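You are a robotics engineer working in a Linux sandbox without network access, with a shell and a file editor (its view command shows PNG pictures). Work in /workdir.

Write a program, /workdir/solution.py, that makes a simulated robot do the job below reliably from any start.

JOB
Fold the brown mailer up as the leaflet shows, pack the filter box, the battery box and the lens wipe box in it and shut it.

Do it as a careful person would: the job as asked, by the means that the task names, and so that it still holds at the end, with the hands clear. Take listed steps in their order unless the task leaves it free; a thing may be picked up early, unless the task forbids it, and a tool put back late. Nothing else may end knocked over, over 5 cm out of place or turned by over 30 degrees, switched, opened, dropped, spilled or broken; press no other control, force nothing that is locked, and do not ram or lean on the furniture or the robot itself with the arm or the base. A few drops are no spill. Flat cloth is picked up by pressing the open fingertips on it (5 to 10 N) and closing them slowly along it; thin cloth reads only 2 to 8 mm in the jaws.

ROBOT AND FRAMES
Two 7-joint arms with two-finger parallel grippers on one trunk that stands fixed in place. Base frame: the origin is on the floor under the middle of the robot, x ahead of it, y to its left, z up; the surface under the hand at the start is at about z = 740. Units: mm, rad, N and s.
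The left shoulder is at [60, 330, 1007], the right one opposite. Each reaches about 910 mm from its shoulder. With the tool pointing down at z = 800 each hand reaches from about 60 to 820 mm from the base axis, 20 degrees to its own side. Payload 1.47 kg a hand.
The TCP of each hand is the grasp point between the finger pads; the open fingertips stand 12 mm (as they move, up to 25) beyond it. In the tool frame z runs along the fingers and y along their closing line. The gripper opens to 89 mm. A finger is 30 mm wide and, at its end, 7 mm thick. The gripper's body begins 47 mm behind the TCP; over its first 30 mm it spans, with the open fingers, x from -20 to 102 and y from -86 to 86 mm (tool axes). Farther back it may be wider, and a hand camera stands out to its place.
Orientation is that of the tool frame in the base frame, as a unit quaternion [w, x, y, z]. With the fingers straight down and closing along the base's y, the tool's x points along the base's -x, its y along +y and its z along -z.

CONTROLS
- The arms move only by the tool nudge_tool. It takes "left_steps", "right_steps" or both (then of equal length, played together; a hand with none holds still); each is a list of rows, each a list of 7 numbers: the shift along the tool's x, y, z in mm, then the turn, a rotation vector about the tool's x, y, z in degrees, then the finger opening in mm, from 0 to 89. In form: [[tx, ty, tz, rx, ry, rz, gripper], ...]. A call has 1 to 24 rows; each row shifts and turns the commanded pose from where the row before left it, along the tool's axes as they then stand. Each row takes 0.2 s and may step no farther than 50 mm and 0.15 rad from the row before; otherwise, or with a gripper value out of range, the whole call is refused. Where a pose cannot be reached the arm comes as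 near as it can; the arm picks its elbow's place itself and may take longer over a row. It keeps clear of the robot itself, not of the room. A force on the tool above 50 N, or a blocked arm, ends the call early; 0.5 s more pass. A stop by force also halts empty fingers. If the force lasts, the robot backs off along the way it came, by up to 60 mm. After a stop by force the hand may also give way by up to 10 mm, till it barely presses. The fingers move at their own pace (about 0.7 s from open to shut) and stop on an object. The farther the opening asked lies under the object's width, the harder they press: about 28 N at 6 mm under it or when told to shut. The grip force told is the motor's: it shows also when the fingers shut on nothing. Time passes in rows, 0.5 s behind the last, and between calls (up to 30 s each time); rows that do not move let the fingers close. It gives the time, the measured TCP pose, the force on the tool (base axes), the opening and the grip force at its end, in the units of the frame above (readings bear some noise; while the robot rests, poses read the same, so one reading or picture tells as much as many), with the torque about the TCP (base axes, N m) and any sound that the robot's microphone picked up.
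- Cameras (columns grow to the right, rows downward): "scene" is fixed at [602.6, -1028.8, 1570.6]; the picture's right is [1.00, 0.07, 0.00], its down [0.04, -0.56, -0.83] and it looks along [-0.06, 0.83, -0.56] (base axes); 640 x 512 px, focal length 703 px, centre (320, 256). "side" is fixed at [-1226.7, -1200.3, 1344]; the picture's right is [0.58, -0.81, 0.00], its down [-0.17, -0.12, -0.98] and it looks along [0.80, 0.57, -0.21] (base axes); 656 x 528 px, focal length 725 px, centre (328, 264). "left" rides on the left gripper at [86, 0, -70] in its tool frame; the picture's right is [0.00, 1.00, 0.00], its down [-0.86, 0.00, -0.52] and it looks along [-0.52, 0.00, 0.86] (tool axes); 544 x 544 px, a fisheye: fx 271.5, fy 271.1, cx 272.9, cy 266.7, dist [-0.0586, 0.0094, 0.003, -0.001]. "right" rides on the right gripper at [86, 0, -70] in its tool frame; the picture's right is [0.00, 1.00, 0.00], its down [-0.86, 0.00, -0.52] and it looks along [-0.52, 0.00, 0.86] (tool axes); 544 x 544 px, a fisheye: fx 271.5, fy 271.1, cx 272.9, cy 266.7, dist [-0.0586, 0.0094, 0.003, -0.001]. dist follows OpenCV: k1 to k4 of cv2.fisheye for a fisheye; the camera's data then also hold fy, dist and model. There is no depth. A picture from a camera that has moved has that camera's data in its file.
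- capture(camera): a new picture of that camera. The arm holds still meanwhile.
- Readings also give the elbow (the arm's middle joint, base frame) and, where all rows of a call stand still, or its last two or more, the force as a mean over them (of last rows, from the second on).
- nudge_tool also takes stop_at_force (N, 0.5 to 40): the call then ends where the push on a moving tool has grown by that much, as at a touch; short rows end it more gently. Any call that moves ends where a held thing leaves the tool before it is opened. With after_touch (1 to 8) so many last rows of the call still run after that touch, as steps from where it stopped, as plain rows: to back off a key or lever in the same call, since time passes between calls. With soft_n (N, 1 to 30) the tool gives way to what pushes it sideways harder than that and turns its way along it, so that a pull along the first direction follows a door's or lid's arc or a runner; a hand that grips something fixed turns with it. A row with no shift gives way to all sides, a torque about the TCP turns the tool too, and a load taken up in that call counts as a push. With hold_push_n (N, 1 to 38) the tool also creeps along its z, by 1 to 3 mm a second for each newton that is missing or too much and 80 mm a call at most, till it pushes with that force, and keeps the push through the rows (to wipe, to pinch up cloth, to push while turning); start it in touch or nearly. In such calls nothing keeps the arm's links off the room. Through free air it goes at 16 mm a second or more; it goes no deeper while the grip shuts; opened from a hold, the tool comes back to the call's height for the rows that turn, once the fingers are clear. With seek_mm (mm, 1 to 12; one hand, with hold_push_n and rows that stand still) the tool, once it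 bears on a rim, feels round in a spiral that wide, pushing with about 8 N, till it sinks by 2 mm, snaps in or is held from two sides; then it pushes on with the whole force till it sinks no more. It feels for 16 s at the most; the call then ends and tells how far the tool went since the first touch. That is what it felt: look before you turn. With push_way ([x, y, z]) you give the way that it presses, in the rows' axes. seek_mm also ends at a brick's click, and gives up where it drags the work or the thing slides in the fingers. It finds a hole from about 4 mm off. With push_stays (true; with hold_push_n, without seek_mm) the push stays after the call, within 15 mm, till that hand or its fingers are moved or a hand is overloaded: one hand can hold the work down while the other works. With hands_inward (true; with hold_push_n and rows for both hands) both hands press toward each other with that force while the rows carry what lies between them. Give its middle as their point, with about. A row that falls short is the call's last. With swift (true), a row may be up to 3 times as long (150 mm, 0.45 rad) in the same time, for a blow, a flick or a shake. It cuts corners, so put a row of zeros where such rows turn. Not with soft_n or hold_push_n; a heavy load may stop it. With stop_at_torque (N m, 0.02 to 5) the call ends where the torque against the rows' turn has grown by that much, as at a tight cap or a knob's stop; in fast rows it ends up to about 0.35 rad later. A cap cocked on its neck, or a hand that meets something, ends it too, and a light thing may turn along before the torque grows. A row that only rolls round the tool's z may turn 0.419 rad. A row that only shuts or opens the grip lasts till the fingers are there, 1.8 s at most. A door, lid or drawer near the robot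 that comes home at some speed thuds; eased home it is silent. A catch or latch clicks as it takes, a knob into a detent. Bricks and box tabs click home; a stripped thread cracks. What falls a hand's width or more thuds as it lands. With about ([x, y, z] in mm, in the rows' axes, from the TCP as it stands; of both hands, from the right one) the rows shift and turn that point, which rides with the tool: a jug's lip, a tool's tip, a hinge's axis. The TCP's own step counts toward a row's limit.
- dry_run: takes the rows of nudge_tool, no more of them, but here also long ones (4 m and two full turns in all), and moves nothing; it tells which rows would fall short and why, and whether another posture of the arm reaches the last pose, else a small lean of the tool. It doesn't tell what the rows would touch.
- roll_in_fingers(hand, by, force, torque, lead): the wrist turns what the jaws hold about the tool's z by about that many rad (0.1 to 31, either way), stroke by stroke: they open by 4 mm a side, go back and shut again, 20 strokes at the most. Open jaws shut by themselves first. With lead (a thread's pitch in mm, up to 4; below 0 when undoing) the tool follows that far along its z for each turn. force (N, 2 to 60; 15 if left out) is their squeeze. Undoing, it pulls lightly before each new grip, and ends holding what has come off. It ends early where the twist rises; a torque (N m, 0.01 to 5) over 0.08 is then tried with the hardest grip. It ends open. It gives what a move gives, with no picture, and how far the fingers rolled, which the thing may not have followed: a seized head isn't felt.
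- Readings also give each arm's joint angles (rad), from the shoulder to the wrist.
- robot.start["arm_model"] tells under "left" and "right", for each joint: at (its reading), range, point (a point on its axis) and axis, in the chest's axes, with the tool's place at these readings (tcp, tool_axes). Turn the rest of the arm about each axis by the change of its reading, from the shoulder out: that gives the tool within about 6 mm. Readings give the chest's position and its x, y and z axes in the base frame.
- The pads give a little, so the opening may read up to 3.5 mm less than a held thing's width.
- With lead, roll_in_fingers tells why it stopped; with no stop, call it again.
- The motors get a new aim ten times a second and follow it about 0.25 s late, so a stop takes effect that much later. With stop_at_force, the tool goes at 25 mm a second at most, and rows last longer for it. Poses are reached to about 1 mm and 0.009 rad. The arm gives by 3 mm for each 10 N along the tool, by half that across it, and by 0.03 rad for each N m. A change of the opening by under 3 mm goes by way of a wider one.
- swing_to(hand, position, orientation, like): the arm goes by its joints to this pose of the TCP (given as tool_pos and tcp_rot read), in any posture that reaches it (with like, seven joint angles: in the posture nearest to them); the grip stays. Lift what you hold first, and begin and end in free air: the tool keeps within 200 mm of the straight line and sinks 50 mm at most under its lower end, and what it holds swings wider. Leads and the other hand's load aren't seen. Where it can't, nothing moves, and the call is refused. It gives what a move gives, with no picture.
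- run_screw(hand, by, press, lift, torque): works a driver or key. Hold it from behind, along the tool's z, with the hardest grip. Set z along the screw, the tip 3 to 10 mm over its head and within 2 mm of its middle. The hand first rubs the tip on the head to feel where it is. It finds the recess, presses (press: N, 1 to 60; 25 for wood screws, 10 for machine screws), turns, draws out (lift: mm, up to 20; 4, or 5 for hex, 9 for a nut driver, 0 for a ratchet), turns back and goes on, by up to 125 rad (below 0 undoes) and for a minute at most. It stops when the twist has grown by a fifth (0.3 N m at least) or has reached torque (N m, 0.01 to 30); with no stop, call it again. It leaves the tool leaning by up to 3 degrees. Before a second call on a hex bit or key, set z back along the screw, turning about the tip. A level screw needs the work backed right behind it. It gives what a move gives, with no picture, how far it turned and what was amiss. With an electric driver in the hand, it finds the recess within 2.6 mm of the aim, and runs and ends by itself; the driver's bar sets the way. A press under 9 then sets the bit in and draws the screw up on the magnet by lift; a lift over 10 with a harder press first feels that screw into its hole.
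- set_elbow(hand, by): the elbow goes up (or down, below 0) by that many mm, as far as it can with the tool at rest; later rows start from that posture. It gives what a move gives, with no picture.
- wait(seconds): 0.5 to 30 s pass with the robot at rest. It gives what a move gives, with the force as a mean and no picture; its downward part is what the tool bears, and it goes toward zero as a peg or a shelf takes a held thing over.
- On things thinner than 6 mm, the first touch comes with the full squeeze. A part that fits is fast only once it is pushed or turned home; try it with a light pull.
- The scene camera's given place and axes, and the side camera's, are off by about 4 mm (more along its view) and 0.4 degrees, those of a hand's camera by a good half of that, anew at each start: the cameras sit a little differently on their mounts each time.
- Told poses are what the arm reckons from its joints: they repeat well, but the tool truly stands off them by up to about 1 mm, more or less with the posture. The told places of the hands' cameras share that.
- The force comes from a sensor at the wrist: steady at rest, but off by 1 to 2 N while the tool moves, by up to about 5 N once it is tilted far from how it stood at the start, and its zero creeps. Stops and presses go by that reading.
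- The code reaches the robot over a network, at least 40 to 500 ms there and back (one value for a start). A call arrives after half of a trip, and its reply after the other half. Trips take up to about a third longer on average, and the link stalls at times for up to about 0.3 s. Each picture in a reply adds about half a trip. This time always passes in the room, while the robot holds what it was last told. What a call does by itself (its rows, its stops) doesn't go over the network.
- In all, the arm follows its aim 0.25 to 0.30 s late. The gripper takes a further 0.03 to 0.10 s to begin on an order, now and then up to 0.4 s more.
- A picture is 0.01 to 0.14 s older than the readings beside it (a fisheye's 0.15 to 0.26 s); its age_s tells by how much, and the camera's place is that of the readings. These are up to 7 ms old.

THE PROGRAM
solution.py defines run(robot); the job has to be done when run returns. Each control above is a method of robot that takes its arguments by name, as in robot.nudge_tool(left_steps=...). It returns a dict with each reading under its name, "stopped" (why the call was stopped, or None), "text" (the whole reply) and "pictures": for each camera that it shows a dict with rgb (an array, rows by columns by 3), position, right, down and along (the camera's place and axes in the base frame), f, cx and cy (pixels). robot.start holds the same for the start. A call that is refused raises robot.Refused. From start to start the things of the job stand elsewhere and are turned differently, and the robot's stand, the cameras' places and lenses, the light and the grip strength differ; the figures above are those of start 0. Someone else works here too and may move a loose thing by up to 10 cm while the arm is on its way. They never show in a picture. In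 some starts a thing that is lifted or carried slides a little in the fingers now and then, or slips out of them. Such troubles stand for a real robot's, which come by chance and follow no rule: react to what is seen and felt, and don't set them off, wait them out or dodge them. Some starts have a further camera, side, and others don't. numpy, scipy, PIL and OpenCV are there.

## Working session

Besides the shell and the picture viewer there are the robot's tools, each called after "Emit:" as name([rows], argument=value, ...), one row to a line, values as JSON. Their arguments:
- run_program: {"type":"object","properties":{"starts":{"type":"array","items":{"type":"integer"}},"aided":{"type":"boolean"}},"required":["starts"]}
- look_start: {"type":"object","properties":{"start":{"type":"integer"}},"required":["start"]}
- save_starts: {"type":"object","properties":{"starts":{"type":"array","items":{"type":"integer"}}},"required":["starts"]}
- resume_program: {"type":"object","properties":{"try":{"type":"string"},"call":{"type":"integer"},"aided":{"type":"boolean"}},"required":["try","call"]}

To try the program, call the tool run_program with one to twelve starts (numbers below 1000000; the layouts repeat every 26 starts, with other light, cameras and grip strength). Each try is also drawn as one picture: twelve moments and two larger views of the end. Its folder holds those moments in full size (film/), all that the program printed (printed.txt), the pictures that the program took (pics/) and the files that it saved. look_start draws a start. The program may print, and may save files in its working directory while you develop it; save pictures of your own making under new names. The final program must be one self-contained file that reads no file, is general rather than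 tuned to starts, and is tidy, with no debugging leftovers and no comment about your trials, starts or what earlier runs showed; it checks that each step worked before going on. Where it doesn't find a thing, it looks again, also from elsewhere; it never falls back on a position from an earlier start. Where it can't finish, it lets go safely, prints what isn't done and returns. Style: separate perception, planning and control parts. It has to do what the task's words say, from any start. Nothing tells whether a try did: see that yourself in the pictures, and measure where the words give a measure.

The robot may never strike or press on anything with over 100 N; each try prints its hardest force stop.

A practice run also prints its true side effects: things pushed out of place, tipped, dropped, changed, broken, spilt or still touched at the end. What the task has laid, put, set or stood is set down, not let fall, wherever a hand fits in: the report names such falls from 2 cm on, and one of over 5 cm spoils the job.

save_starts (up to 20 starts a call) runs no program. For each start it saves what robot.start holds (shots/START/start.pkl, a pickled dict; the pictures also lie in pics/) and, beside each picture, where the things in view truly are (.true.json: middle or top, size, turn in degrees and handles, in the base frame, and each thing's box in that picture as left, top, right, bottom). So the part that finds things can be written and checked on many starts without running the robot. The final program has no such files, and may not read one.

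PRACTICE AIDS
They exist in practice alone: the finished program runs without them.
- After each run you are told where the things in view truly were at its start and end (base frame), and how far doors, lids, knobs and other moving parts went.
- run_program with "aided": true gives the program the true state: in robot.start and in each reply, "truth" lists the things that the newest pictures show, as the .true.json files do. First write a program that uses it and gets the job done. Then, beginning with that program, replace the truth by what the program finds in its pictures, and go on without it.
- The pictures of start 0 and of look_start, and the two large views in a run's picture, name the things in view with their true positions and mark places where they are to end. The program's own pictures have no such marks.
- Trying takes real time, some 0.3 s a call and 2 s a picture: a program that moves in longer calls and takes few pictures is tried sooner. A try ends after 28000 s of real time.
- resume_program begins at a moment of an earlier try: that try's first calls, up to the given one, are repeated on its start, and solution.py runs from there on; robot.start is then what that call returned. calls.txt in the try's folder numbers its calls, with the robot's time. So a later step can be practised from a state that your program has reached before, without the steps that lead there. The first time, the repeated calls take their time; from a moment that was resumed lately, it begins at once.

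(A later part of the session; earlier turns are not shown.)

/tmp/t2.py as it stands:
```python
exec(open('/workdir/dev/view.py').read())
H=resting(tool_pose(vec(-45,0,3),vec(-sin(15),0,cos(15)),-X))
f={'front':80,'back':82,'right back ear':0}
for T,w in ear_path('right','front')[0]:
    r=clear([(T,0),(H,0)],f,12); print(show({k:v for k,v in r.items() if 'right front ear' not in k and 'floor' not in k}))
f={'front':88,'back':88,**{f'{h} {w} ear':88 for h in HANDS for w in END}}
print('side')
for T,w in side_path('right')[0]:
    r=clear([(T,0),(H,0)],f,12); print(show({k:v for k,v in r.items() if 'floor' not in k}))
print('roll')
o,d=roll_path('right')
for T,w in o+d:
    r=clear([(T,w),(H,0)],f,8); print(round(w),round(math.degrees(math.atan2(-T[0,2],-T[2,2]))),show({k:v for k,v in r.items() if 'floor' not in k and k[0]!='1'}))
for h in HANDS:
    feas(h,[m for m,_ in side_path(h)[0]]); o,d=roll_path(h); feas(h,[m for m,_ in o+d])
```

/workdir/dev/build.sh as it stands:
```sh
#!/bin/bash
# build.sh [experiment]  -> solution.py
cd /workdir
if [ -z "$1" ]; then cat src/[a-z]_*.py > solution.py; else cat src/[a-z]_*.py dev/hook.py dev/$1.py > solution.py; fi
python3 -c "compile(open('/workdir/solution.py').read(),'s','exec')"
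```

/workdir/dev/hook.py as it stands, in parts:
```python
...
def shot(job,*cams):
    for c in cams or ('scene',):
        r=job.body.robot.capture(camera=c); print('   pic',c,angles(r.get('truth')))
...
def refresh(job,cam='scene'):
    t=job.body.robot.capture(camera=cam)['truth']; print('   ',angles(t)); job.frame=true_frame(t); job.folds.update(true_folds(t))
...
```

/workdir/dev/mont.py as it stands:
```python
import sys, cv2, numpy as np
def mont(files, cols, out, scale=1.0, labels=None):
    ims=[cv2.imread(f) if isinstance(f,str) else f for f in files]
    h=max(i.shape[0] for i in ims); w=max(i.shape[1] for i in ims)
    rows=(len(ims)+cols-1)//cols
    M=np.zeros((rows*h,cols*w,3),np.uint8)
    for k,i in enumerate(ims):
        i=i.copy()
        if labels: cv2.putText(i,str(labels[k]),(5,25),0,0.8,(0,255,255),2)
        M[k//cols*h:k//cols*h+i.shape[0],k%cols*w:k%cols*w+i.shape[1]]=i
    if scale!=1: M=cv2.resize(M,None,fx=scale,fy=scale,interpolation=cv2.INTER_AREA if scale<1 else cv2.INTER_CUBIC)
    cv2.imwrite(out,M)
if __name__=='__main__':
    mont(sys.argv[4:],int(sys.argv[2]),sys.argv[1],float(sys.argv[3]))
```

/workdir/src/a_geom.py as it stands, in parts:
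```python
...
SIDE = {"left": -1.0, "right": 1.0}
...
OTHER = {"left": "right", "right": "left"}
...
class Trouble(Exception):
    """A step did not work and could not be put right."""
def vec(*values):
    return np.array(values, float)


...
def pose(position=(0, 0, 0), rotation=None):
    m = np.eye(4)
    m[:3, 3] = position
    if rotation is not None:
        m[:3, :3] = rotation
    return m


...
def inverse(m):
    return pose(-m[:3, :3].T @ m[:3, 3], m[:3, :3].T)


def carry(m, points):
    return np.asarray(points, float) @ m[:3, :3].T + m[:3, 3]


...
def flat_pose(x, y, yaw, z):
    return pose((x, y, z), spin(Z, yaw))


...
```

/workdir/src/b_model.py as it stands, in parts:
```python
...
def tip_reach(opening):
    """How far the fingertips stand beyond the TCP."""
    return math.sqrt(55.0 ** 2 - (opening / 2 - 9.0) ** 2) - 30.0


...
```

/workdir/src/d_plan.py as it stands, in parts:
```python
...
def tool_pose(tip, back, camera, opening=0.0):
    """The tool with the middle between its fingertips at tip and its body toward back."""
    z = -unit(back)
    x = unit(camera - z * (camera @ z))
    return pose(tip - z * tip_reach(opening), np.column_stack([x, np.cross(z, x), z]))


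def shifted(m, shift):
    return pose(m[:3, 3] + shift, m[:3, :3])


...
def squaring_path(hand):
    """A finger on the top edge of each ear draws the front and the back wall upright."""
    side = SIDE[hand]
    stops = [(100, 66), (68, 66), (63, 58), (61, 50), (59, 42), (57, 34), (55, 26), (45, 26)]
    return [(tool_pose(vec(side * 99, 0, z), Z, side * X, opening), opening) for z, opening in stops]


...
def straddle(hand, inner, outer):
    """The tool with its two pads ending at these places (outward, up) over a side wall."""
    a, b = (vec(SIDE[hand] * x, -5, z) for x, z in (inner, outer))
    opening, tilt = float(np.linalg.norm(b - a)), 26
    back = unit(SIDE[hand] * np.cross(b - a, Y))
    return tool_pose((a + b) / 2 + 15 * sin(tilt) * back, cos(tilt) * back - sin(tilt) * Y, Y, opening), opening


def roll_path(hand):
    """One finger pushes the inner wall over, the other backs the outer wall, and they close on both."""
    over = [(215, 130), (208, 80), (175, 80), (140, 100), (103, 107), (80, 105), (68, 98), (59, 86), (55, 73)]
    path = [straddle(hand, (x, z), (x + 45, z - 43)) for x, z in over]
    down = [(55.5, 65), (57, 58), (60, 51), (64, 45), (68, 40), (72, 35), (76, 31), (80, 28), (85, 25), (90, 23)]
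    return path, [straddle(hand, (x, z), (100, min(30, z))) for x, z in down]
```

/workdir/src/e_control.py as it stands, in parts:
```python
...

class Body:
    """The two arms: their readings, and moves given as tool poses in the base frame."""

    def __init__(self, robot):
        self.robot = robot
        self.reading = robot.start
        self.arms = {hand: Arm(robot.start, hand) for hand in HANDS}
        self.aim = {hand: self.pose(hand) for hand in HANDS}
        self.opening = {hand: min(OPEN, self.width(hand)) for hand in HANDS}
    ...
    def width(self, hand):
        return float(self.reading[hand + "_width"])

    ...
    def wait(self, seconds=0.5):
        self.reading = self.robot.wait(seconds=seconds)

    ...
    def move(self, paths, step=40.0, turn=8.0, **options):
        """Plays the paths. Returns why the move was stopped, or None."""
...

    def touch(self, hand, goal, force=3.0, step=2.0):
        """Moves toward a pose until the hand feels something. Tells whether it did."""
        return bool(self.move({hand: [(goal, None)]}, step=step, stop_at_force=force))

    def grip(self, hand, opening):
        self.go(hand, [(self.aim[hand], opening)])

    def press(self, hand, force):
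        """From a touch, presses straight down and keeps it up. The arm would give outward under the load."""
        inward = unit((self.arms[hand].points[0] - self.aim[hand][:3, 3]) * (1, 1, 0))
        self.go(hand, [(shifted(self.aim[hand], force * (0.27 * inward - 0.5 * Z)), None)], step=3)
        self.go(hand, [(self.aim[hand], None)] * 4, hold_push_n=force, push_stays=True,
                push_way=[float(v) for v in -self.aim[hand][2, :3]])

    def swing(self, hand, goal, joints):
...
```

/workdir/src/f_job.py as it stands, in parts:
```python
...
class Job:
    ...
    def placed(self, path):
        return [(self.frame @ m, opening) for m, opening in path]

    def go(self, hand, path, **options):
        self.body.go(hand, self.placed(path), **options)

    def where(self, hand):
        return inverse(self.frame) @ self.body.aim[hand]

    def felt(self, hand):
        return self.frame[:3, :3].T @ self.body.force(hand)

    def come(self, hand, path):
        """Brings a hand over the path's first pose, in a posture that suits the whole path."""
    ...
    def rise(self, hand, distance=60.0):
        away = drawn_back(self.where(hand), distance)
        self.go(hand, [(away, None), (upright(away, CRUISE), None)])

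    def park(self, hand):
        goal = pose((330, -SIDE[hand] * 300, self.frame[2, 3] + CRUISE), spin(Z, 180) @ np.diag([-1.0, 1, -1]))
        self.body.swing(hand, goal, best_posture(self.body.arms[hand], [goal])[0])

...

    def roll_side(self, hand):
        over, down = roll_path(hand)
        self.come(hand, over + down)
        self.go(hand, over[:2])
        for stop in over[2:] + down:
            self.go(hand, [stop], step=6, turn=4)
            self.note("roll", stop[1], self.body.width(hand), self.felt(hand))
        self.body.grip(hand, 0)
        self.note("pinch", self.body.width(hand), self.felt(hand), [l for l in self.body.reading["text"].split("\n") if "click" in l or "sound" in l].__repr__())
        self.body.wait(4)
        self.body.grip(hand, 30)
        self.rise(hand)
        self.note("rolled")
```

Emit:
resume_program(try="026_start8", call=119, aided=true)

```text
start 8: the program ran to its end; ended at 303 s after 12 calls; force stops 0; side effects: spares box left front ear is still touched; spares box left back ear is still touched; spares box left dust is still touched; picture: runs/028_start8/film.png
truly, at the start (base frame, mm): brown mailer middle [519.0, -3.0, 741.0], turned -88.0 degrees; filter box middle [422.0, 283.0, 748.0], turned 164.0 degrees; brown mailer inside top [523.0, -2.0, 743.0], turned -88.0 degrees; battery box middle [412.0, -294.0, 751.0], turned -157.0 degrees; lens wipe box middle [686.0, -254.0, 749.0], turned 56.0 degrees; brown mailer right inner wall middle [526.0, -202.0, 741.0], turned to 0.0 degrees (shut 90.0, open 0.0); brown mailer right wall top middle [525.0, -167.0, 741.0], turned to 0.0 degrees (shut 90.0, open 0.0); brown mailer right front ear middle [432.0, -128.0, 741.0],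 turned to -0.0 degrees (shut 90.0, open 0.0); brown mailer right outer wall middle [524.0, -133.0, 741.0], turned to 0.0 degrees (shut 90.0, open 0.0); brown mailer right back ear middle [615.0, -122.0, 741.0], turned to 0.0 degrees (shut 90.0, open 0.0); brown mailer left front ear middle [423.0, 116.0, 741.0], turned to -0.0 degrees (shut 90.0, open 0.0); brown mailer front wall middle [426.0, -6.0, 741.0], turned to 0.0 degrees (shut 90.0, open 0.0); brown mailer left outer wall middle [515.0, 127.0, 741.0], turned to 0.0 degrees (shut 90.0, open 0.0); brown mailer left wall top middle [513.0, 162.0, 741.0], turned to 0.0 degrees (shut 90.0, open 0.0); brown mailer left inner wall middle [512.0, 196.0, 741.0], turned to 0.0 degrees (shut 90.0, open 0.0); brown mailer right lid wing middle [708.0, -106.0, 741.0], turned to 0.0 degrees (shut 90.0, open 0.0)
truly, at the end (base frame, mm): brown mailer middle [516.0, -9.0, 741.0], turned -86.0 degrees; filter box middle [422.0, 283.0, 748.0], turned 164.0 degrees; brown mailer inside top [520.0, -9.0, 743.0], turned -86.0 degrees; battery box middle [412.0, -294.0, 751.0], turned -157.0 degrees; lens wipe box middle [686.0, -254.0, 749.0], turned 56.0 degrees; brown mailer left back ear middle [544.0, 92.0, 772.0], turned to 81.4 degrees (shut 90.0, open 0.0); brown mailer left front ear middle [475.0, 86.0, 772.0], turned to 84.9 degrees (shut 90.0, open 0.0); brown mailer left outer wall middle [507.0, 121.0, 742.0], turned to 0.5 degrees (shut 90.0, open 0.0); brown mailer left lid wing middle [573.0, 106.0, 865.0], turned to 0.1 degrees (shut 90.0, open 0.0); brown mailer left wall top middle [504.0, 155.0, 742.0], turned to 0.1 degrees (shut 90.0, open 0.0); brown mailer back wall middle [578.0, -5.0, 773.0], turned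 to 88.7 degrees (shut 90.0, open 0.0); brown mailer front wall middle [455.0, -13.0, 773.0], turned to 90.2 degrees (shut 90.0, open 0.0); brown mailer left inner wall middle [502.0, 190.0, 742.0], turned to 0.0 degrees (shut 90.0, open 0.0); brown mailer lid middle [581.0, -4.0, 864.0], turned to -0.9 degrees (shut 90.0, open 0.0); brown mailer tuck flap middle [584.0, -4.0, 952.0], turned to -0.0 degrees (shut 90.0, open 0.0); brown mailer right front ear middle [489.0, -108.0, 772.0], turned to 86.2 degrees (shut 90.0, open 0.0)
truly, parts that move: brown mailer right inner wall turns from 90 (shut) to 0 (open) degrees: 0 at the start, 0 to 0 on the way, 0 at the end; brown mailer right wall top turns from 90 (shut) to 0 (open) degrees: 0 at the start, 0 to 0 on the way, 0 at the end; brown mailer right front ear turns from 90 (shut) to 0 (open) degrees: -0 at the start, -0 to 86.2 on the way, 86.2 at the end; brown mailer right outer wall turns from 90 (shut) to 0 (open) degrees: 0 at the start, 0 to 0 on the way, 0 at the end; brown mailer right back ear turns from 90 (shut) to 0 (open) degrees: 0 at the start, 0 to 81.7 on the way, 81.6 at the end; brown mailer left front ear turns from 90 (shut) to 0 (open) degrees: -0 at the start, -0 to 84.9 on the way, 84.9 at the end; brown mailer front wall turns from 90 (shut) to 0 (open) degrees: 0 at the start, 0 to 90.2 on the way, 90.2 at the end; brown mailer left outer wall turns from 90 (shut) to 0 (open) degrees: 0 at the start, 0 to 0.7 on the way, 0.5 at the end
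    Lbe=80 Lfe=84 Rbe=82 Rfe=86 b=66 f=74 ~516,-9,741 y-86
291.4 square 58.4 [-0.5 -0.4  4.1] | Lbe=81 Lfe=84 Rfe=86 b=69 f=74 ~516,-9,741_y-86
293.4 square 48.8 [ 0.1 -0.   4.1] | Lbe=80 b=74 f=78
299.0 square 38.9 [-0.1 -0.4  3.7] | b=79 f=81
299.8 square 31.7 [-0.4 -0.9  4.4] | b=80
301.6 square 24.1 [-0.2 -0.7  4. ] | b=82 f=83
TROUBLE the ears are not under the hand
   pic scene Lbe=81 Lfe=85 Rfe=86 b=89 f=90 ~516,-9,741 y-86
```

```bash
cd /workdir; cat > dev/crop.py <<'E'
import sys,glob,cv2; sys.path.insert(0,'/workdir/dev')
from mont import mont
d=sorted(glob.glob('/workdir/runs/*'))[-1]
fs=sorted(glob.glob(d+'/pics/*_scene.png'))[-int(sys.argv[1]) if len(sys.argv)>1 else -1:]
x0,y0,x1,y1=(170,120,430,400)
mont([cv2.resize(cv2.imread(f)[y0:y1,x0:x1],None,fx=2.2,fy=2.2,interpolation=cv2.INTER_CUBIC) for f in fs],min(3,len(fs)),'/workdir/dev/m.png')
print(fs)
E
python3 dev/crop.py 2
```

```text
['/workdir/runs/028_start8/pics/155_scene.png', '/workdir/runs/028_start8/pics/165_scene.png']
```

View /workdir/dev/m.png

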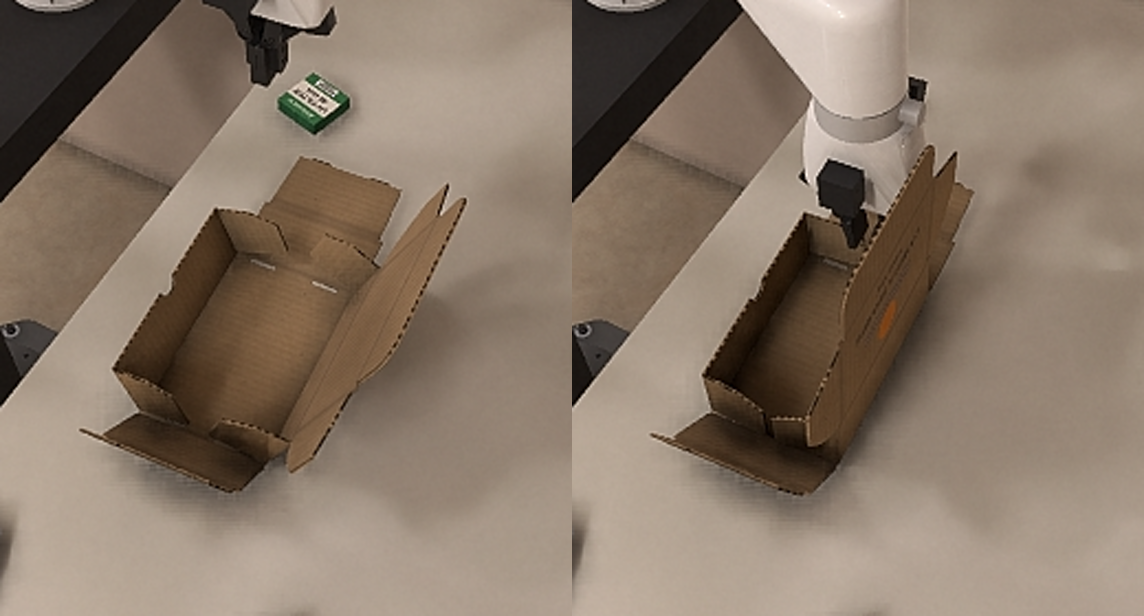

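```bash
cd /workdir; python3 - <<'E'
p='src/d_plan.py'; s=open(p).read()
s=s.replace("stops = [(100, 66), (68, 66), (63, 58), (61, 50), (59, 42), (57, 34), (55, 26), (45, 26)]","stops = [(100, 66), (68, 66), (63, 58), (60, 50), (57, 42), (54, 34), (51, 28), (38, 28)]")
s=s.replace("tool_pose(vec(side * 99, 0, z), Z, side * X, opening)","tool_pose(vec(side * 98, 0, z), vec(0, -0.06, 1), side * X, opening)")
open(p,'w').write(s)
E
dev/build.sh x2
```

```text
(no output)
```

Emit:
resume_program(try="026_start8", call=119, aided=true)

```text
start 8: the program ran to its end; ended at 353 s after 40 calls; force stops 0; side effects: none; picture: runs/029_start8/film.png
truly, at the start (base frame, mm): brown mailer middle [519.0, -3.0, 741.0], turned -88.0 degrees; filter box middle [422.0, 283.0, 748.0], turned 164.0 degrees; brown mailer inside top [523.0, -2.0, 743.0], turned -88.0 degrees; battery box middle [412.0, -294.0, 751.0], turned -157.0 degrees; lens wipe box middle [686.0, -254.0, 749.0], turned 56.0 degrees; brown mailer right inner wall middle [526.0, -202.0, 741.0], turned to 0.0 degrees (shut 90.0, open 0.0); brown mailer right wall top middle [525.0, -167.0, 741.0], turned to 0.0 degrees (shut 90.0, open 0.0); brown mailer right front ear middle [432.0, -128.0, 741.0], turned to -0.0 degrees (shut 90.0, open 0.0); brown mailer right outer wall middle [524.0, -133.0, 741.0], turned to 0.0 degrees (shut 90.0, open 0.0); brown mailer right back ear middle [615.0, -122.0, 741.0], turned to 0.0 degrees (shut 90.0, open 0.0); brown mailer left front ear middle [423.0, 116.0, 741.0], turned to -0.0 degrees (shut 90.0, open 0.0); brown mailer front wall middle [426.0, -6.0, 741.0], turned to 0.0 degrees (shut 90.0, open 0.0); brown mailer left outer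 wall middle [515.0, 127.0, 741.0], turned to 0.0 degrees (shut 90.0, open 0.0); brown mailer left wall top middle [513.0, 162.0, 741.0], turned to 0.0 degrees (shut 90.0, open 0.0); brown mailer left inner wall middle [512.0, 196.0, 741.0], turned to 0.0 degrees (shut 90.0, open 0.0); brown mailer right lid wing middle [708.0, -106.0, 741.0], turned to 0.0 degrees (shut 90.0, open 0.0)
truly, at the end (base frame, mm): brown mailer middle [513.0, -11.0, 741.0], turned -87.0 degrees; filter box middle [422.0, 283.0, 748.0], turned 164.0 degrees; brown mailer inside top [517.0, -11.0, 743.0], turned -87.0 degrees; battery box middle [412.0, -294.0, 751.0], turned -157.0 degrees; lens wipe box middle [686.0, -254.0, 749.0], turned 56.0 degrees; brown mailer right wall top middle [519.0, -149.0, 794.0], turned to 30.0 degrees (shut 90.0, open 0.0); brown mailer right inner wall middle [518.0, -121.0, 808.0], turned to 78.9 degrees (shut 90.0, open 0.0); brown mailer right front ear middle [478.0, -110.0, 776.0], turned to 86.1 degrees (shut 90.0, open 0.0); brown mailer left inner wall middle [504.0, 188.0, 743.0], turned to 0.0 degrees (shut 90.0, open 0.0); brown mailer left front ear middle [468.0, 87.0, 776.0], turned to 79.7 degrees (shut 90.0, open 0.0); brown mailer left lid wing middle [600.0, 103.0, 861.0], turned to 0.1 degrees (shut 90.0, open 0.0); brown mailer right lid wing middle [611.0, -117.0, 861.0], turned to -1.4 degrees (shut 90.0, open 0.0); brown mailer right outer wall middle [518.0, -129.0, 766.0], turned to 51.4 degrees (shut 90.0, open 0.0); brown mailer left wall top middle [505.0, 153.0, 742.0], turned to 0.1 degrees (shut 90.0, open 0.0); brown mailer left outer wall middle [507.0, 119.0, 742.0], turned to 0.7 degrees (shut 90.0, open 0.0); brown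 mailer right back ear middle [560.0, -108.0, 777.0], turned to 81.8 degrees (shut 90.0, open 0.0)
truly, parts that move: brown mailer right inner wall turns from 90 (shut) to 0 (open) degrees: 0 at the start, 0 to 139.5 on the way, 78.9 at the end; brown mailer right wall top turns from 90 (shut) to 0 (open) degrees: 0 at the start, 0 to 58.1 on the way, 30 at the end; brown mailer right front ear turns from 90 (shut) to 0 (open) degrees: -0 at the start, -0 to 90.2 on the way, 86.1 at the end; brown mailer right outer wall turns from 90 (shut) to 0 (open) degrees: 0 at the start, 0 to 90.6 on the way, 51.4 at the end; brown mailer right back ear turns from 90 (shut) to 0 (open) degrees: 0 at the start, 0 to 90.2 on the way, 81.8 at the end; brown mailer left front ear turns from 90 (shut) to 0 (open) degrees: -0 at the start, -0 to 85.4 on the way, 79.7 at the end; brown mailer front wall turns from 90 (shut) to 0 (open) degrees: 0 at the start, 0 to 92.2 on the way, 79.9 at the end; brown mailer left outer wall turns from 90 (shut) to 0 (open) degrees: 0 at the start, 0 to 1.5 on the way, 0.7 at the end
    Lbe=80 Lfe=84 Rbe=82 Rfe=86 b=66 f=74 ~516,-9,741 y-86
291.8 square 58.4 [-0.8  0.8  3.6] | Lbe=80 Lfe=84 Rbe=82 Rfe=86 b=66 f=79 ~516,-9,741_y-86
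297.5 square 45.9 [-0.5 -0.3  4.6] | Lbe=81 Lfe=85 b=72 f=84
298.5 square 39.9 [-0.2  0.1  5. ] | b=76 f=87
299.5 square 32.0 [-0.3 -0.3  5.6] | Rfe=87 b=80 f=91
301.0 square 26.4 [ 0.2 -0.3  4.3] | Rfe=88 b=85 f=92
302.1 touched [-97.8  -0.2  78.3] [-1.  -0.1  3.7] | Rfe=87 b=84 f=91
304.7 held [-97.7  -2.2  74.8] [-0.7 -1.1 11.5] | Rfe=88 b=87 f=92
311.6 roll 62.2 62.0 [ 0.2  1.7 -2.3] | Rin=26 Rout=41 Rtop=2 b=89
313.6 roll 62.2 62.0 [ 0.5  1.4 -2.3] | Rbe=87 Rfe=89 Rin=27 Rout=60 Rtop=3 ~516,-9,742_y-86
315.6 roll 62.2 62.0 [ 0.7  2.  -1.9] | Rbe=89 Rin=31 Rout=77 Rtop=4
317.0 roll 62.2 62.0 [ 1.2  1.6 -1.9] | Rfe=90 Rin=34 Rout=87 Rtop=6
318.8 roll 62.2 62.0 [ 0.4  2.  -1.7] | Lbe=80 Lfe=84 Rbe=90 Rin=41 Rlidw=-2 Rout=90 Rtop=8 ~516,-9,741_y-86
320.0 roll 62.2 62.0 [ 1.7  2.1 -0.5] | Lbe=81 Rin=56 Rtop=12
321.2 roll 62.2 62.0 [ 1.3  1.3 -0.7] | Rin=73 Rtop=13
322.2 roll 56.6 56.4 [ 0.9  1.2 -0.3] | Rin=85 Rlidw=-3 Rtop=12
323.2 roll 51.3 50.2 [2.5 0.  1.1] | Rin=96
324.5 roll 45.2 43.9 [1.  2.5 0.4] | Lbe=82 Rin=107 Rtop=11
326.0 roll 39.0 39.6 [-0.6  0.8 -0.7] | Rin=116 Rtop=10
327.5 roll 33.5 34.3 [-1.2  0.5 -0.2] | Rin=126
328.6 roll 28.4 28.7 [-0.1  0.2 -0.6] | Lbe=81 Rin=136 Rtop=9 ~515,-8,741_y-86
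329.7 roll 24.0 23.8 [ 1.3 -0.9  3.6] | Rin=140 Rtop=13
331.0 roll 20.0 22.4 [ 0.3 -1.4  4.3] | Rin=138 Rtop=17
332.3 roll 15.0 19.1 [-0.7 -1.8  7.4] | Rin=135 Rtop=26 ~516,-9,741_y-86
333.7 roll 10.0 15.5 [-0.3 -1.2  9.4] | Rin=130 Rtop=38
334.6 pinch 11.9 [ 0.3 -1.   4.5] [] | Rin=128 Rout=91 Rtop=46
342.7 rolled | Lbe=79 Lfe=82 Lout=2 Rfe=88 b=92 lid=-1 ~513,-11,743_y-87 t1
    Lfe=80 Rbe=82 Rfe=86 Rin=79 Rlidw=-1 Rout=51 Rtop=30 ~513,-11,741 y-87
```

```bash
cd /workdir; grep -E " (30[2-9]|33[2-9])\.[0-9] s" runs/029_start8/calls.txt; python3 - <<'E'
p='src/d_plan.py'; s=open(p).read()
s=s.replace("vec(SIDE[hand] * x, -5, z) for x, z in (inner, outer))","vec(SIDE[hand] * x, 7, z) for x, z in (inner, outer))").replace("float(np.linalg.norm(b - a)), 26","float(np.linalg.norm(b - a)), 34")
open(p,'w').write(s)
E
python3 /tmp/t2.py | tail -23
cat > dev/x2.py <<'E'
def run(robot):
    job=Job(robot); job.frame=flat_pose(516.2,-9.2,-86.2,740); b=job.body
    b.opening['left']=28; b.opening['right']=0
    try:
        job.note('start',b.width('right'),job.felt('right'))
        for z in (21,17,15,13,11,9,7):
            T=straddle('right',(89,z),(100,z))[0]
            r=b.move({'right':[(job.frame@T,11)]},step=3,turn=3)
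            job.note('down',z,b.width('right'),job.felt('right'),str([l for l in b.reading['text'].split('\n') if 'click' in l or 'sound' in l]))
            if r or job.felt('right')[2]>36: break
        b.wait(3)
        b.grip('right',30); job.note('open'); job.rise('right')
        job.park('right')
        job.rise('left'); job.park('left')
        refresh(job)
    except Trouble as e: print('TROUBLE',e); shot(job)
E
dev/build.sh x2
```

```text
130 302.1 s nudge_tool
131 303.3 s nudge_tool
132 304.7 s nudge_tool
133 307.4 s swing_to
134 309.8 s nudge_tool
150 332.3 s nudge_tool
151 333.7 s nudge_tool
152 334.6 s nudge_tool
153 339.2 s wait
62 44 
62 44 
62 44 
62 44 
62 44 
62 44 
62 44 
62 44 0fin1-right front ear:6
62 44 0fin1-right front ear:2 0fin1-right back ear:6
57 38 0fin1-right front ear:2 0fin1-right back ear:7
51 33 0fin1-right front ear:3 0fin1-right back ear:7
45 28 0fin1-right front ear:2 0fin1-right back ear:6
39 23 0fin1-right front ear:2 0fin1-right back ear:5
34 17 0fin1-right front ear:2 0fin1-right back ear:4
28 10 0fin1-right front ear:1 0fin1-right back ear:3
24 2 0fin1-right front ear:2 0fin1-right back ear:2
20 0 0fin1-right back ear:2 0fin1-right front ear:2
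15 0 0fin1-right back ear:2 0fin1-right front ear:2 0kn1-right front ear:7
10 0 0fin1-right front ear:2 0fin1-right back ear:2 0kn1-right front ear:6
left cost 0.14 min [ -0.1   -0.01   0.35   1.75  -0.03   0.62   0.1    0.   325.55] max [  0.07   0.22   0.38   2.26   0.24   1.4    0.48   0.11 336.26]
left cost 2.23 min [  0.31  -0.29  -0.97   1.85  -0.01  -0.27  -1.53   0.   190.63] max [  1.34   0.53  -0.14   2.61   2.48   1.39   0.47   0.16 380.05]
right cost 0.11 min [  -0.1     0.03    0.33    1.71   -0.03    0.67    0.02    0.   -216.74] max [   0.08    0.26    0.36    2.2     0.22    1.4     0.39    0.07 -132.87]
right cost 1.23 min [   0.32   -0.21   -0.64    1.78   -0.01   -0.2    -1.85    0.   -325.44] max [  1.19   0.52  -0.18   2.52   2.57   1.39   0.36   0.28 -32.89]
```

Emit:
resume_program(try="029_start8", call=152, aided=true)

```text
start 8: the program ran to its end; ended at 361 s after 14 calls; force stops 0; side effects: none; picture: runs/030_start8/film.png
truly, at the start (base frame, mm): brown mailer middle [519.0, -3.0, 741.0], turned -88.0 degrees; filter box middle [422.0, 283.0, 748.0], turned 164.0 degrees; brown mailer inside top [523.0, -2.0, 743.0], turned -88.0 degrees; battery box middle [412.0, -294.0, 751.0], turned -157.0 degrees; lens wipe box middle [686.0, -254.0, 749.0], turned 56.0 degrees; brown mailer right inner wall middle [526.0, -202.0, 741.0], turned to 0.0 degrees (shut 90.0, open 0.0); brown mailer right wall top middle [525.0, -167.0, 741.0], turned to 0.0 degrees (shut 90.0, open 0.0); brown mailer right front ear middle [432.0, -128.0, 741.0], turned to -0.0 degrees (shut 90.0, open 0.0); brown mailer right outer wall middle [524.0, -133.0, 741.0], turned to 0.0 degrees (shut 90.0, open 0.0); brown mailer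 right back ear middle [615.0, -122.0, 741.0], turned to 0.0 degrees (shut 90.0, open 0.0); brown mailer left front ear middle [423.0, 116.0, 741.0], turned to -0.0 degrees (shut 90.0, open 0.0); brown mailer front wall middle [426.0, -6.0, 741.0], turned to 0.0 degrees (shut 90.0, open 0.0); brown mailer left outer wall middle [515.0, 127.0, 741.0], turned to 0.0 degrees (shut 90.0, open 0.0); brown mailer left wall top middle [513.0, 162.0, 741.0], turned to 0.0 degrees (shut 90.0, open 0.0); brown mailer left inner wall middle [512.0, 196.0, 741.0], turned to 0.0 degrees (shut 90.0, open 0.0); brown mailer right lid wing middle [708.0, -106.0, 741.0], turned to 0.0 degrees (shut 90.0, open 0.0)
truly, at the end (base frame, mm): brown mailer middle [517.0, -14.0, 741.0], turned -85.0 degrees; filter box middle [422.0, 283.0, 748.0], turned 164.0 degrees; brown mailer inside top [521.0, -14.0, 743.0], turned -85.0 degrees; battery box middle [412.0, -294.0, 751.0], turned -157.0 degrees; lens wipe box middle [686.0, -254.0, 749.0], turned 56.0 degrees; brown mailer right wall top middle [528.0, -152.0, 794.0], turned to 30.6 degrees (shut 90.0, open 0.0); brown mailer right inner wall middle [526.0, -123.0, 808.0], turned to 78.9 degrees (shut 90.0, open 0.0); brown mailer right front ear middle [485.0, -114.0, 776.0], turned to 86.1 degrees (shut 90.0, open 0.0); brown mailer left inner wall middle [501.0, 184.0, 743.0], turned to 0.0 degrees (shut 90.0, open 0.0); brown mailer left front ear middle [468.0, 84.0, 776.0], turned to 75.2 degrees (shut 90.0, open 0.0); brown mailer left lid wing middle [600.0, 103.0, 862.0], turned to 0.1 degrees (shut 90.0, open 0.0); brown mailer left wall top middle [504.0, 150.0, 742.0], turned to 0.1 degrees (shut 90.0, open 0.0);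 brown mailer right outer wall middle [526.0, -132.0, 766.0], turned to 51.4 degrees (shut 90.0, open 0.0); brown mailer right lid wing middle [618.0, -117.0, 861.0], turned to -1.4 degrees (shut 90.0, open 0.0); brown mailer left outer wall middle [506.0, 115.0, 742.0], turned to 0.8 degrees (shut 90.0, open 0.0); brown mailer left back ear middle [552.0, 92.0, 777.0], turned to 73.1 degrees (shut 90.0, open 0.0)
truly, parts that move: brown mailer right inner wall turns from 90 (shut) to 0 (open) degrees: 0 at the start, 0 to 139.5 on the way, 78.9 at the end; brown mailer right wall top turns from 90 (shut) to 0 (open) degrees: 0 at the start, 0 to 56.8 on the way, 30.6 at the end; brown mailer right front ear turns from 90 (shut) to 0 (open) degrees: -0 at the start, -0 to 90.2 on the way, 86.1 at the end; brown mailer right outer wall turns from 90 (shut) to 0 (open) degrees: 0 at the start, 0 to 90.6 on the way, 51.4 at the end; brown mailer right back ear turns from 90 (shut) to 0 (open) degrees: 0 at the start, 0 to 90.2 on the way, 89.8 at the end; brown mailer left front ear turns from 90 (shut) to 0 (open) degrees: -0 at the start, -0 to 85.4 on the way, 75.2 at the end; brown mailer front wall turns from 90 (shut) to 0 (open) degrees: 0 at the start, 0 to 92.2 on the way, 79.9 at the end; brown mailer left outer wall turns from 90 (shut) to 0 (open) degrees: 0 at the start, 0 to 1.9 on the way, 0.8 at the end
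334.6 start 11.9 [ 0.3 -1.   4.5] | Lbe=81 Lfe=84 Rbe=90 Rfe=90 Rin=128 Rlidw=-3 Rout=91 Rtop=46 ~516,-9,741_y-86
336.0 down 21 13.5 [ 1.1 -2.1  6.7] [] | Lbe=80 Lfe=81 Rin=126 Rout=90 Rtop=47 f=91 ~521,-10,741_y-83
337.0 down 17 12.5 [ 1.2 -0.6  6.3] [] | Rin=124 Rtop=51
338.0 down 15 12.5 [1.6 0.8 5.2] [] | Rtop=52
338.8 down 13 12.5 [1.6 1.3 5.4] [] | Rin=123 Rtop=53
339.6 down 11 12.5 [2.2 0.7 7.5] [] | Rtop=54
340.4 down 9 12.5 [ 1.7 -0.4 11.8] [] | Rin=122
341.2 down 7 12.5 [ 2.  -1.6 17.1] [] | Rtop=55
347.0 open | Lbe=79 Rin=116 Rtop=52
    Lbe=73 Lfe=75 Rfe=86 Rin=79 Rlidw=-1 Rout=51 Rtop=31 ~517,-14,741 y-85
```

```bash
cd /workdir; grep -E " (34[0-5])\.[0-9] s" runs/030_start8/calls.txt; cat > dev/x2.py <<'E'
def run(robot):
    job=Job(robot); job.frame=flat_pose(516.2,-9.2,-86.2,740); b=job.body
    b.opening['left']=28; b.opening['right']=11
    b.aim['right']=b.pose('right')
    def tip(): return carry(inverse(job.frame)@b.pose('right'),vec(0,0,tip_reach(11)))
    try:
        job.note('start',b.width('right'),job.felt('right'),tip())
        for z in range(12):
            r=b.move({'right':[(shifted(b.aim['right'],-1.5*Z),11)]},step=3,turn=3)
            job.note('down',z,b.width('right'),job.felt('right'),tip(),str([l for l in b.reading['text'].split('\n') if 'click' in l or 'sound' in l]))
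            if r or job.felt('right')[2]>38: break
        b.wait(3); job.note('wait')
        b.grip('right',0); job.note('pinch',b.width('right'),job.felt('right'),b.reading['text'][:300])
        b.grip('right',30); job.note('open'); job.rise('right')
        refresh(job)
    except Trouble as e: print('TROUBLE',e); shot(job)
E
dev/build.sh x2
```

```text
158 340.4 s nudge_tool
159 341.2 s nudge_tool
160 344.7 s wait
```

Emit:
resume_program(try="030_start8", call=159, aided=true)

```text
start 8: the program ran to its end; ended at 357 s after 13 calls; force stops 0; side effects: spares box left back ear is still touched; spares box left front ear is still touched; picture: runs/031_start8/film.png
truly, at the start (base frame, mm): brown mailer middle [519.0, -3.0, 741.0], turned -88.0 degrees; filter box middle [422.0, 283.0, 748.0], turned 164.0 degrees; brown mailer inside top [523.0, -2.0, 743.0], turned -88.0 degrees; battery box middle [412.0, -294.0, 751.0], turned -157.0 degrees; lens wipe box middle [686.0, -254.0, 749.0], turned 56.0 degrees; brown mailer right inner wall middle [526.0, -202.0, 741.0], turned to 0.0 degrees (shut 90.0, open 0.0); brown mailer right wall top middle [525.0, -167.0, 741.0], turned to 0.0 degrees (shut 90.0, open 0.0); brown mailer right front ear middle [432.0, -128.0, 741.0], turned to -0.0 degrees (shut 90.0, open 0.0); brown mailer right outer wall middle [524.0, -133.0, 741.0], turned to 0.0 degrees (shut 90.0, open 0.0); brown mailer right back ear middle [615.0, -122.0, 741.0], turned to 0.0 degrees (shut 90.0, open 0.0); brown mailer left front ear middle [423.0, 116.0, 741.0], turned to -0.0 degrees (shut 90.0, open 0.0); brown mailer front wall middle [426.0, -6.0, 741.0], turned to 0.0 degrees (shut 90.0, open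 0.0); brown mailer left outer wall middle [515.0, 127.0, 741.0], turned to 0.0 degrees (shut 90.0, open 0.0); brown mailer left wall top middle [513.0, 162.0, 741.0], turned to 0.0 degrees (shut 90.0, open 0.0); brown mailer left inner wall middle [512.0, 196.0, 741.0], turned to 0.0 degrees (shut 90.0, open 0.0); brown mailer right lid wing middle [708.0, -106.0, 741.0], turned to 0.0 degrees (shut 90.0, open 0.0)
truly, at the end (base frame, mm): brown mailer middle [516.0, -15.0, 746.0], turned -86.0 degrees; filter box middle [422.0, 283.0, 748.0], turned 164.0 degrees; brown mailer inside top [520.0, -15.0, 748.0], turned -86.0 degrees; battery box middle [412.0, -294.0, 751.0], turned -157.0 degrees; lens wipe box middle [686.0, -254.0, 749.0], turned 56.0 degrees; brown mailer left front ear middle [475.0, 84.0, 771.0], turned to 78.8 degrees (shut 90.0, open 0.0); brown mailer left back ear middle [542.0, 90.0, 771.0], turned to 76.1 degrees (shut 90.0, open 0.0); brown mailer left outer wall middle [507.0, 115.0, 742.0], turned to 3.1 degrees (shut 90.0, open 0.0); brown mailer left lid wing middle [567.0, 106.0, 865.0], turned to 0.1 degrees (shut 90.0, open 0.0); brown mailer left wall top middle [504.0, 149.0, 742.0], turned to 0.1 degrees (shut 90.0, open 0.0); brown mailer left inner wall middle [502.0, 184.0, 742.0], turned to 0.0 degrees (shut 90.0, open 0.0); brown mailer front wall middle [455.0, -18.0, 778.0], turned to 91.5 degrees (shut 90.0, open 0.0); brown mailer back wall middle [576.0, -9.0, 778.0], turned to 91.5 degrees (shut 90.0, open 0.0); brown mailer lid middle [575.0, -4.0, 869.0], turned to -1.0 degrees (shut 90.0, open 0.0); brown mailer tuck flap middle [574.0, 0.0, 957.0], turned to -0.0 degrees (shut 90.0, open 0.0); brown mailer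 right inner wall middle [521.0, -90.0, 793.0], turned to 96.1 degrees (shut 90.0, open 0.0)
truly, parts that move: brown mailer right inner wall turns from 90 (shut) to 0 (open) degrees: 0 at the start, 0 to 128 on the way, 96.1 at the end; brown mailer right wall top turns from 90 (shut) to 0 (open) degrees: 0 at the start, 0 to 69.7 on the way, 66.7 at the end; brown mailer right front ear turns from 90 (shut) to 0 (open) degrees: -0 at the start, -0 to -0 on the way, -0 at the end; brown mailer right outer wall turns from 90 (shut) to 0 (open) degrees: 0 at the start, 0 to 90.6 on the way, 90 at the end; brown mailer right back ear turns from 90 (shut) to 0 (open) degrees: 0 at the start, 0 to 0 on the way, 0 at the end; brown mailer left front ear turns from 90 (shut) to 0 (open) degrees: -0 at the start, -0 to 84.3 on the way, 78.8 at the end; brown mailer front wall turns from 90 (shut) to 0 (open) degrees: 0 at the start, 0 to 91.5 on the way, 91.5 at the end; brown mailer left outer wall turns from 90 (shut) to 0 (open) degrees: 0 at the start, 0 to 3.1 on the way, 3.1 at the end
341.2 start 12.5 [ 2.  -1.6 17.1] [95.5  8.3 19.9] | Lbe=80 Lfe=81 Rin=122 Rlidw=-2 Rout=90 Rtop=55 f=91 ~521,-10,741_y-83
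342.0 down 0 12.5 [ 2.1 -1.7 20.6] [95.6  8.3 19.6] [] | Rin=121 Rtop=56
342.7 down 1 11.9 [ 2.2 -2.9 23.6] [95.5  8.3 19.4] [] |
343.5 down 2 11.9 [ 2.3 -3.  26. ] [95.4  8.2 19. ] [] | Rin=120 Rtop=57
344.3 down 3 12.5 [ 2.7 -3.2 28.1] [95.6  8.3 18.5] [] | Lbe=79 Rin=114 Rtop=64
345.2 down 4 12.5 [ 3.2 -3.7 30.3] [95.5  8.2 17.7] [] | Rin=108 Rlidw=-1 Rtop=70
346.0 down 5 12.5 [ 4.  -4.5 33.1] [95.4  8.3 17.6] [] |
346.8 down 6 12.5 [ 4.8 -4.8 35.2] [95.4  8.3 17.5] [] |
347.6 down 7 12.5 [ 5.6 -6.6 39.5] [95.3  8.3 17.4] [] |
351.1 wait |
352.1 pinch 12.5 [ 5.9 -5.8 43.5] time: 352.1
left_tool_pos: [507.6, 88.5, 805.8]
left_tcp_rot: [0.028, 0.679, 0.733, 0.025]
left_force: [1.8, -0.1, 10.2]
left_mean force: [0.83, 0.13, 11.4]
left_still pressing with: 12
left_torque: [0.06, -0.03, 0.01]
left_width: 29.7
left_finger_force: 0.1
left_joint angles: [0.557, 0.328, -0.052, | Lfe=80
354.4 open | Rin=103 Rtop=67
    Lbe=76 Lfe=79 Lout=3 Rin=96 b=92 f=92 lid=-1 ~516,-15,746 y-86 t3
```

```bash
cd /workdir; python3 dev/crop.py 1; grep -i -c "click" runs/031_start8/*.txt; cat runs/031_start8/pics/*scene.true.json 2>/dev/null | head -c 300; tail -5 runs/031_start8/calls.txt
```

```text
['/workdir/runs/031_start8/pics/212_scene.png']
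runs/031_start8/calls.txt:0
runs/031_start8/printed.txt:0
168 351.1 s wait
169 352.1 s nudge_tool
170 354.4 s nudge_tool
171 357.2 s nudge_tool
172 357.2 s capture
```

View /workdir/dev/m.png

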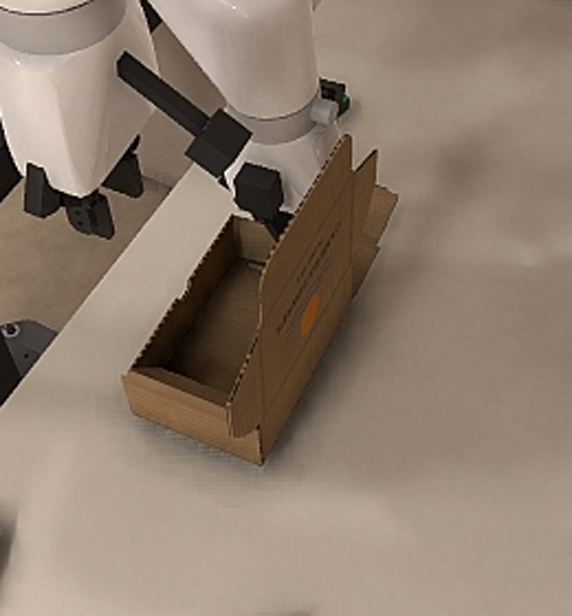

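```bash
cd /workdir; python3 - <<'E'
p='dev/hook.py'; s=open(p).read()
s+='''
_move=Body.move
def _moved(self,*a,**k):
    r=_move(self,*a,**k)
    for l in self.reading['text'].split('\\n'):
        if not l.startswith(('time','left','right','chest','truth')) and l.strip() and not r: print('   >>',l[:160])
    return r
Body.move=_moved
'''
open(p,'w').write(s)
p='src/d_plan.py'; s=open(p).read()
s=s.replace("(72, 35), (76, 31), (80, 28), (85, 25), (90, 23)]","(72, 33), (76, 27), (80, 22), (85, 18), (90, 16)]")
open(p,'w').write(s)
p='src/e_control.py'; s=open(p).read()
s=s.replace('''        self.go(hand, [(self.aim[hand], None)] * 4, hold_push_n=force, push_stays=True,
                push_way=[float(v) for v in -self.aim[hand][2, :3]])
''','''        self.bear_down(hand, force, 4, push_stays=True)

    def bear_down(self, hand, force, rows, **options):
        self.go(hand, [(self.aim[hand], None)] * rows, hold_push_n=force,
                push_way=[float(v) for v in -self.aim[hand][2, :3]], **options)
''')
open(p,'w').write(s)
p='src/f_job.py'; s=open(p).read()
a=s.index("    def roll_side")
s=s[:a]+'''    def roll_side(self, hand):
        over, down = roll_path(hand)
        self.come(hand, over + down)
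        self.go(hand, over[:2])
        self.go(hand, over[2:], step=8)
        self.note("over", self.felt(hand))
        self.go(hand, down, step=2.5, turn=3)
        self.body.grip(hand, 0)
        self.note("pinch", self.body.width(hand), self.felt(hand))
        self.rise(OTHER[hand])
        self.note("let go", self.body.width(hand), self.felt(hand))
        above = self.body.aim[hand]
        for _ in range(3):
            self.body.grip(hand, self.body.width(hand) - 2)
            self.note("light", self.body.width(hand), self.felt(hand))
            self.body.bear_down(hand, 34, 12)
            self.note("pressed", self.body.width(hand), self.felt(hand), self.where(hand)[:3, 3])
            self.body.go(hand, [(shifted(self.body.aim[hand], 4 * Z), None)], step=2)
            self.body.grip(hand, 0)
            self.note("pinch", self.body.width(hand), self.felt(hand))
        self.body.grip(hand, 30)
        self.rise(hand)
        self.note("rolled")

'''
open(p,'w').write(s)
E
cat > dev/x2.py <<'E'
def run(robot):
    job=Job(robot); job.frame=flat_pose(516.2,-9.2,-86.2,740); b=job.body
    b.opening['left']=28
    try:
        job.roll_side('right')
        job.park('right'); job.park('left')
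        refresh(job)
    except Trouble as e: print('TROUBLE',e); shot(job)
E
dev/build.sh x2
```

```text
(no output)
```

Emit:
resume_program(try="029_start8", call=132, aided=true)

```text
start 8: the program ran to its end; ended at 321 s after 6 calls; force stops 0; side effects: spares box left back ear is still touched; spares box right side is still touched; spares box right inner is still touched; spares box left front ear is still touched; picture: runs/032_start8/film.png
truly, at the start (base frame, mm): brown mailer middle [519.0, -3.0, 741.0], turned -88.0 degrees; filter box middle [422.0, 283.0, 748.0], turned 164.0 degrees; brown mailer inside top [523.0, -2.0, 743.0], turned -88.0 degrees; battery box middle [412.0, -294.0, 751.0], turned -157.0 degrees; lens wipe box middle [686.0, -254.0, 749.0], turned 56.0 degrees; brown mailer right inner wall middle [526.0, -202.0, 741.0], turned to 0.0 degrees (shut 90.0, open 0.0); brown mailer right wall top middle [525.0, -167.0, 741.0], turned to 0.0 degrees (shut 90.0, open 0.0); brown mailer right front ear middle [432.0, -128.0, 741.0], turned to -0.0 degrees (shut 90.0, open 0.0); brown mailer right outer wall middle [524.0, -133.0, 741.0], turned to 0.0 degrees (shut 90.0, open 0.0); brown mailer right back ear middle [615.0, -122.0, 741.0], turned to 0.0 degrees (shut 90.0, open 0.0); brown mailer left front ear middle [423.0, 116.0, 741.0], turned to -0.0 degrees (shut 90.0, open 0.0); brown mailer front wall middle [426.0, -6.0, 741.0], turned to 0.0 degrees (shut 90.0, open 0.0); brown mailer left outer wall middle [515.0, 127.0, 741.0], turned to 0.0 degrees (shut 90.0, open 0.0); brown mailer left wall top middle [513.0, 162.0, 741.0], turned to 0.0 degrees (shut 90.0, open 0.0); brown mailer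 left inner wall middle [512.0, 196.0, 741.0], turned to 0.0 degrees (shut 90.0, open 0.0); brown mailer right lid wing middle [708.0, -106.0, 741.0], turned to 0.0 degrees (shut 90.0, open 0.0)
truly, at the end (base frame, mm): brown mailer middle [516.0, -12.0, 741.0], turned -86.0 degrees; filter box middle [422.0, 283.0, 748.0], turned 164.0 degrees; brown mailer inside top [520.0, -12.0, 743.0], turned -86.0 degrees; battery box middle [412.0, -294.0, 751.0], turned -157.0 degrees; lens wipe box middle [686.0, -254.0, 749.0], turned 56.0 degrees; brown mailer right wall top middle [523.0, -109.0, 808.0], turned to 15.5 degrees (shut 90.0, open 0.0); brown mailer right inner wall middle [522.0, -95.0, 783.0], turned to 138.7 degrees (shut 90.0, open 0.0); brown mailer right outer wall middle [523.0, -110.0, 773.0], turned to 90.4 degrees (shut 90.0, open 0.0); brown mailer right front ear middle [490.0, -109.0, 771.0], turned to 90.1 degrees (shut 90.0, open 0.0); brown mailer left front ear middle [475.0, 85.0, 771.0], turned to 80.1 degrees (shut 90.0, open 0.0); brown mailer left back ear middle [542.0, 91.0, 771.0], turned to 77.7 degrees (shut 90.0, open 0.0); brown mailer right back ear middle [556.0, -105.0, 771.0], turned to 90.1 degrees (shut 90.0, open 0.0); brown mailer left outer wall middle [506.0, 117.0, 741.0], turned to 0.0 degrees (shut 90.0, open 0.0); brown mailer left lid wing middle [567.0, 102.0, 865.0], turned to 0.1 degrees (shut 90.0, open 0.0); brown mailer right lid wing middle [584.0, -118.0, 865.0], turned to -3.1 degrees (shut 90.0, open 0.0); brown mailer left wall top middle [504.0, 152.0, 742.0], turned to 0.1 degrees (shut 90.0, open 0.0)
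truly, parts that move: brown mailer right inner wall turns from 90 (shut) to 0 (open) degrees: 0 at the start, 0 to 138.8 on the way, 138.7 at the end; brown mailer right wall top turns from 90 (shut) to 0 (open) degrees: 0 at the start, 0 to 15.5 on the way, 15.5 at the end; brown mailer right front ear turns from 90 (shut) to 0 (open) degrees: -0 at the start, -0 to 90.1 on the way, 90.1 at the end; brown mailer right outer wall turns from 90 (shut) to 0 (open) degrees: 0 at the start, 0 to 90.4 on the way, 90.4 at the end; brown mailer right back ear turns from 90 (shut) to 0 (open) degrees: 0 at the start, 0 to 90.1 on the way, 90.1 at the end; brown mailer left front ear turns from 90 (shut) to 0 (open) degrees: -0 at the start, -0 to 85.4 on the way, 80.1 at the end; brown mailer front wall turns from 90 (shut) to 0 (open) degrees: 0 at the start, 0 to 92.2 on the way, 92.2 at the end; brown mailer left outer wall turns from 90 (shut) to 0 (open) degrees: 0 at the start, 0 to 0.7 on the way, 0 at the end
315.8 over [ 1.2  2.6 -0.1] | Lbe=81 Lfe=85 Rbe=90 Rfe=90 Rin=72 Rout=90 Rtop=16 ~516,-9,741_y-86
TROUBLE a move was stopped: stopped in row 21 (right hand): the held thing left the tool; the commanded pose is now the measured one
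   pic scene Lbe=78 Lfe=80 Rbe=90 Rfe=90 Rin=139 Rlidw=-3 Rout=90 Rtop=16 ~516,-12,741 y-86
```

```bash
cd /workdir; python3 - <<'E'
p='src/e_control.py'; s=open(p).read()
s=s.replace('''    def touch(self''','''    def work(self, hand, path, **options):
        """A move in which card may come and go between the fingers."""
        for stop in path:
            for _ in range(4):
                stopped = self.move({hand: [stop]}, **options)
                if not stopped:
                    break
                if SLIPPED not in stopped:
                    raise Trouble(f"a move was stopped: {stopped}")

    def touch(self''')
s=s.replace("class Body:",'SLIPPED = "left the tool"\n\n\nclass Body:')
s=s.replace("        self.go(hand, [(self.aim[hand], opening)])","        self.work(hand, [(self.aim[hand], opening)])")
s=s.replace("        self.go(hand, [(self.aim[hand], None)] * rows, hold_push_n=force,","        self.move({hand: [(self.aim[hand], None)] * rows}, hold_push_n=force,")
open(p,'w').write(s)
p='src/f_job.py'; s=open(p).read()
s=s.replace("self.go(hand, down, step=2.5, turn=3)","self.body.work(hand, self.placed(down), step=4, turn=4)")
s=s.replace("self.body.go(hand, [(shifted(self.body.aim[hand], 4 * Z), None)], step=2)","self.body.work(hand, [(shifted(self.body.aim[hand], 4 * Z), None)], step=2)")
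open(p,'w').write(s)
E
dev/build.sh x2
```

```text
(no output)
```

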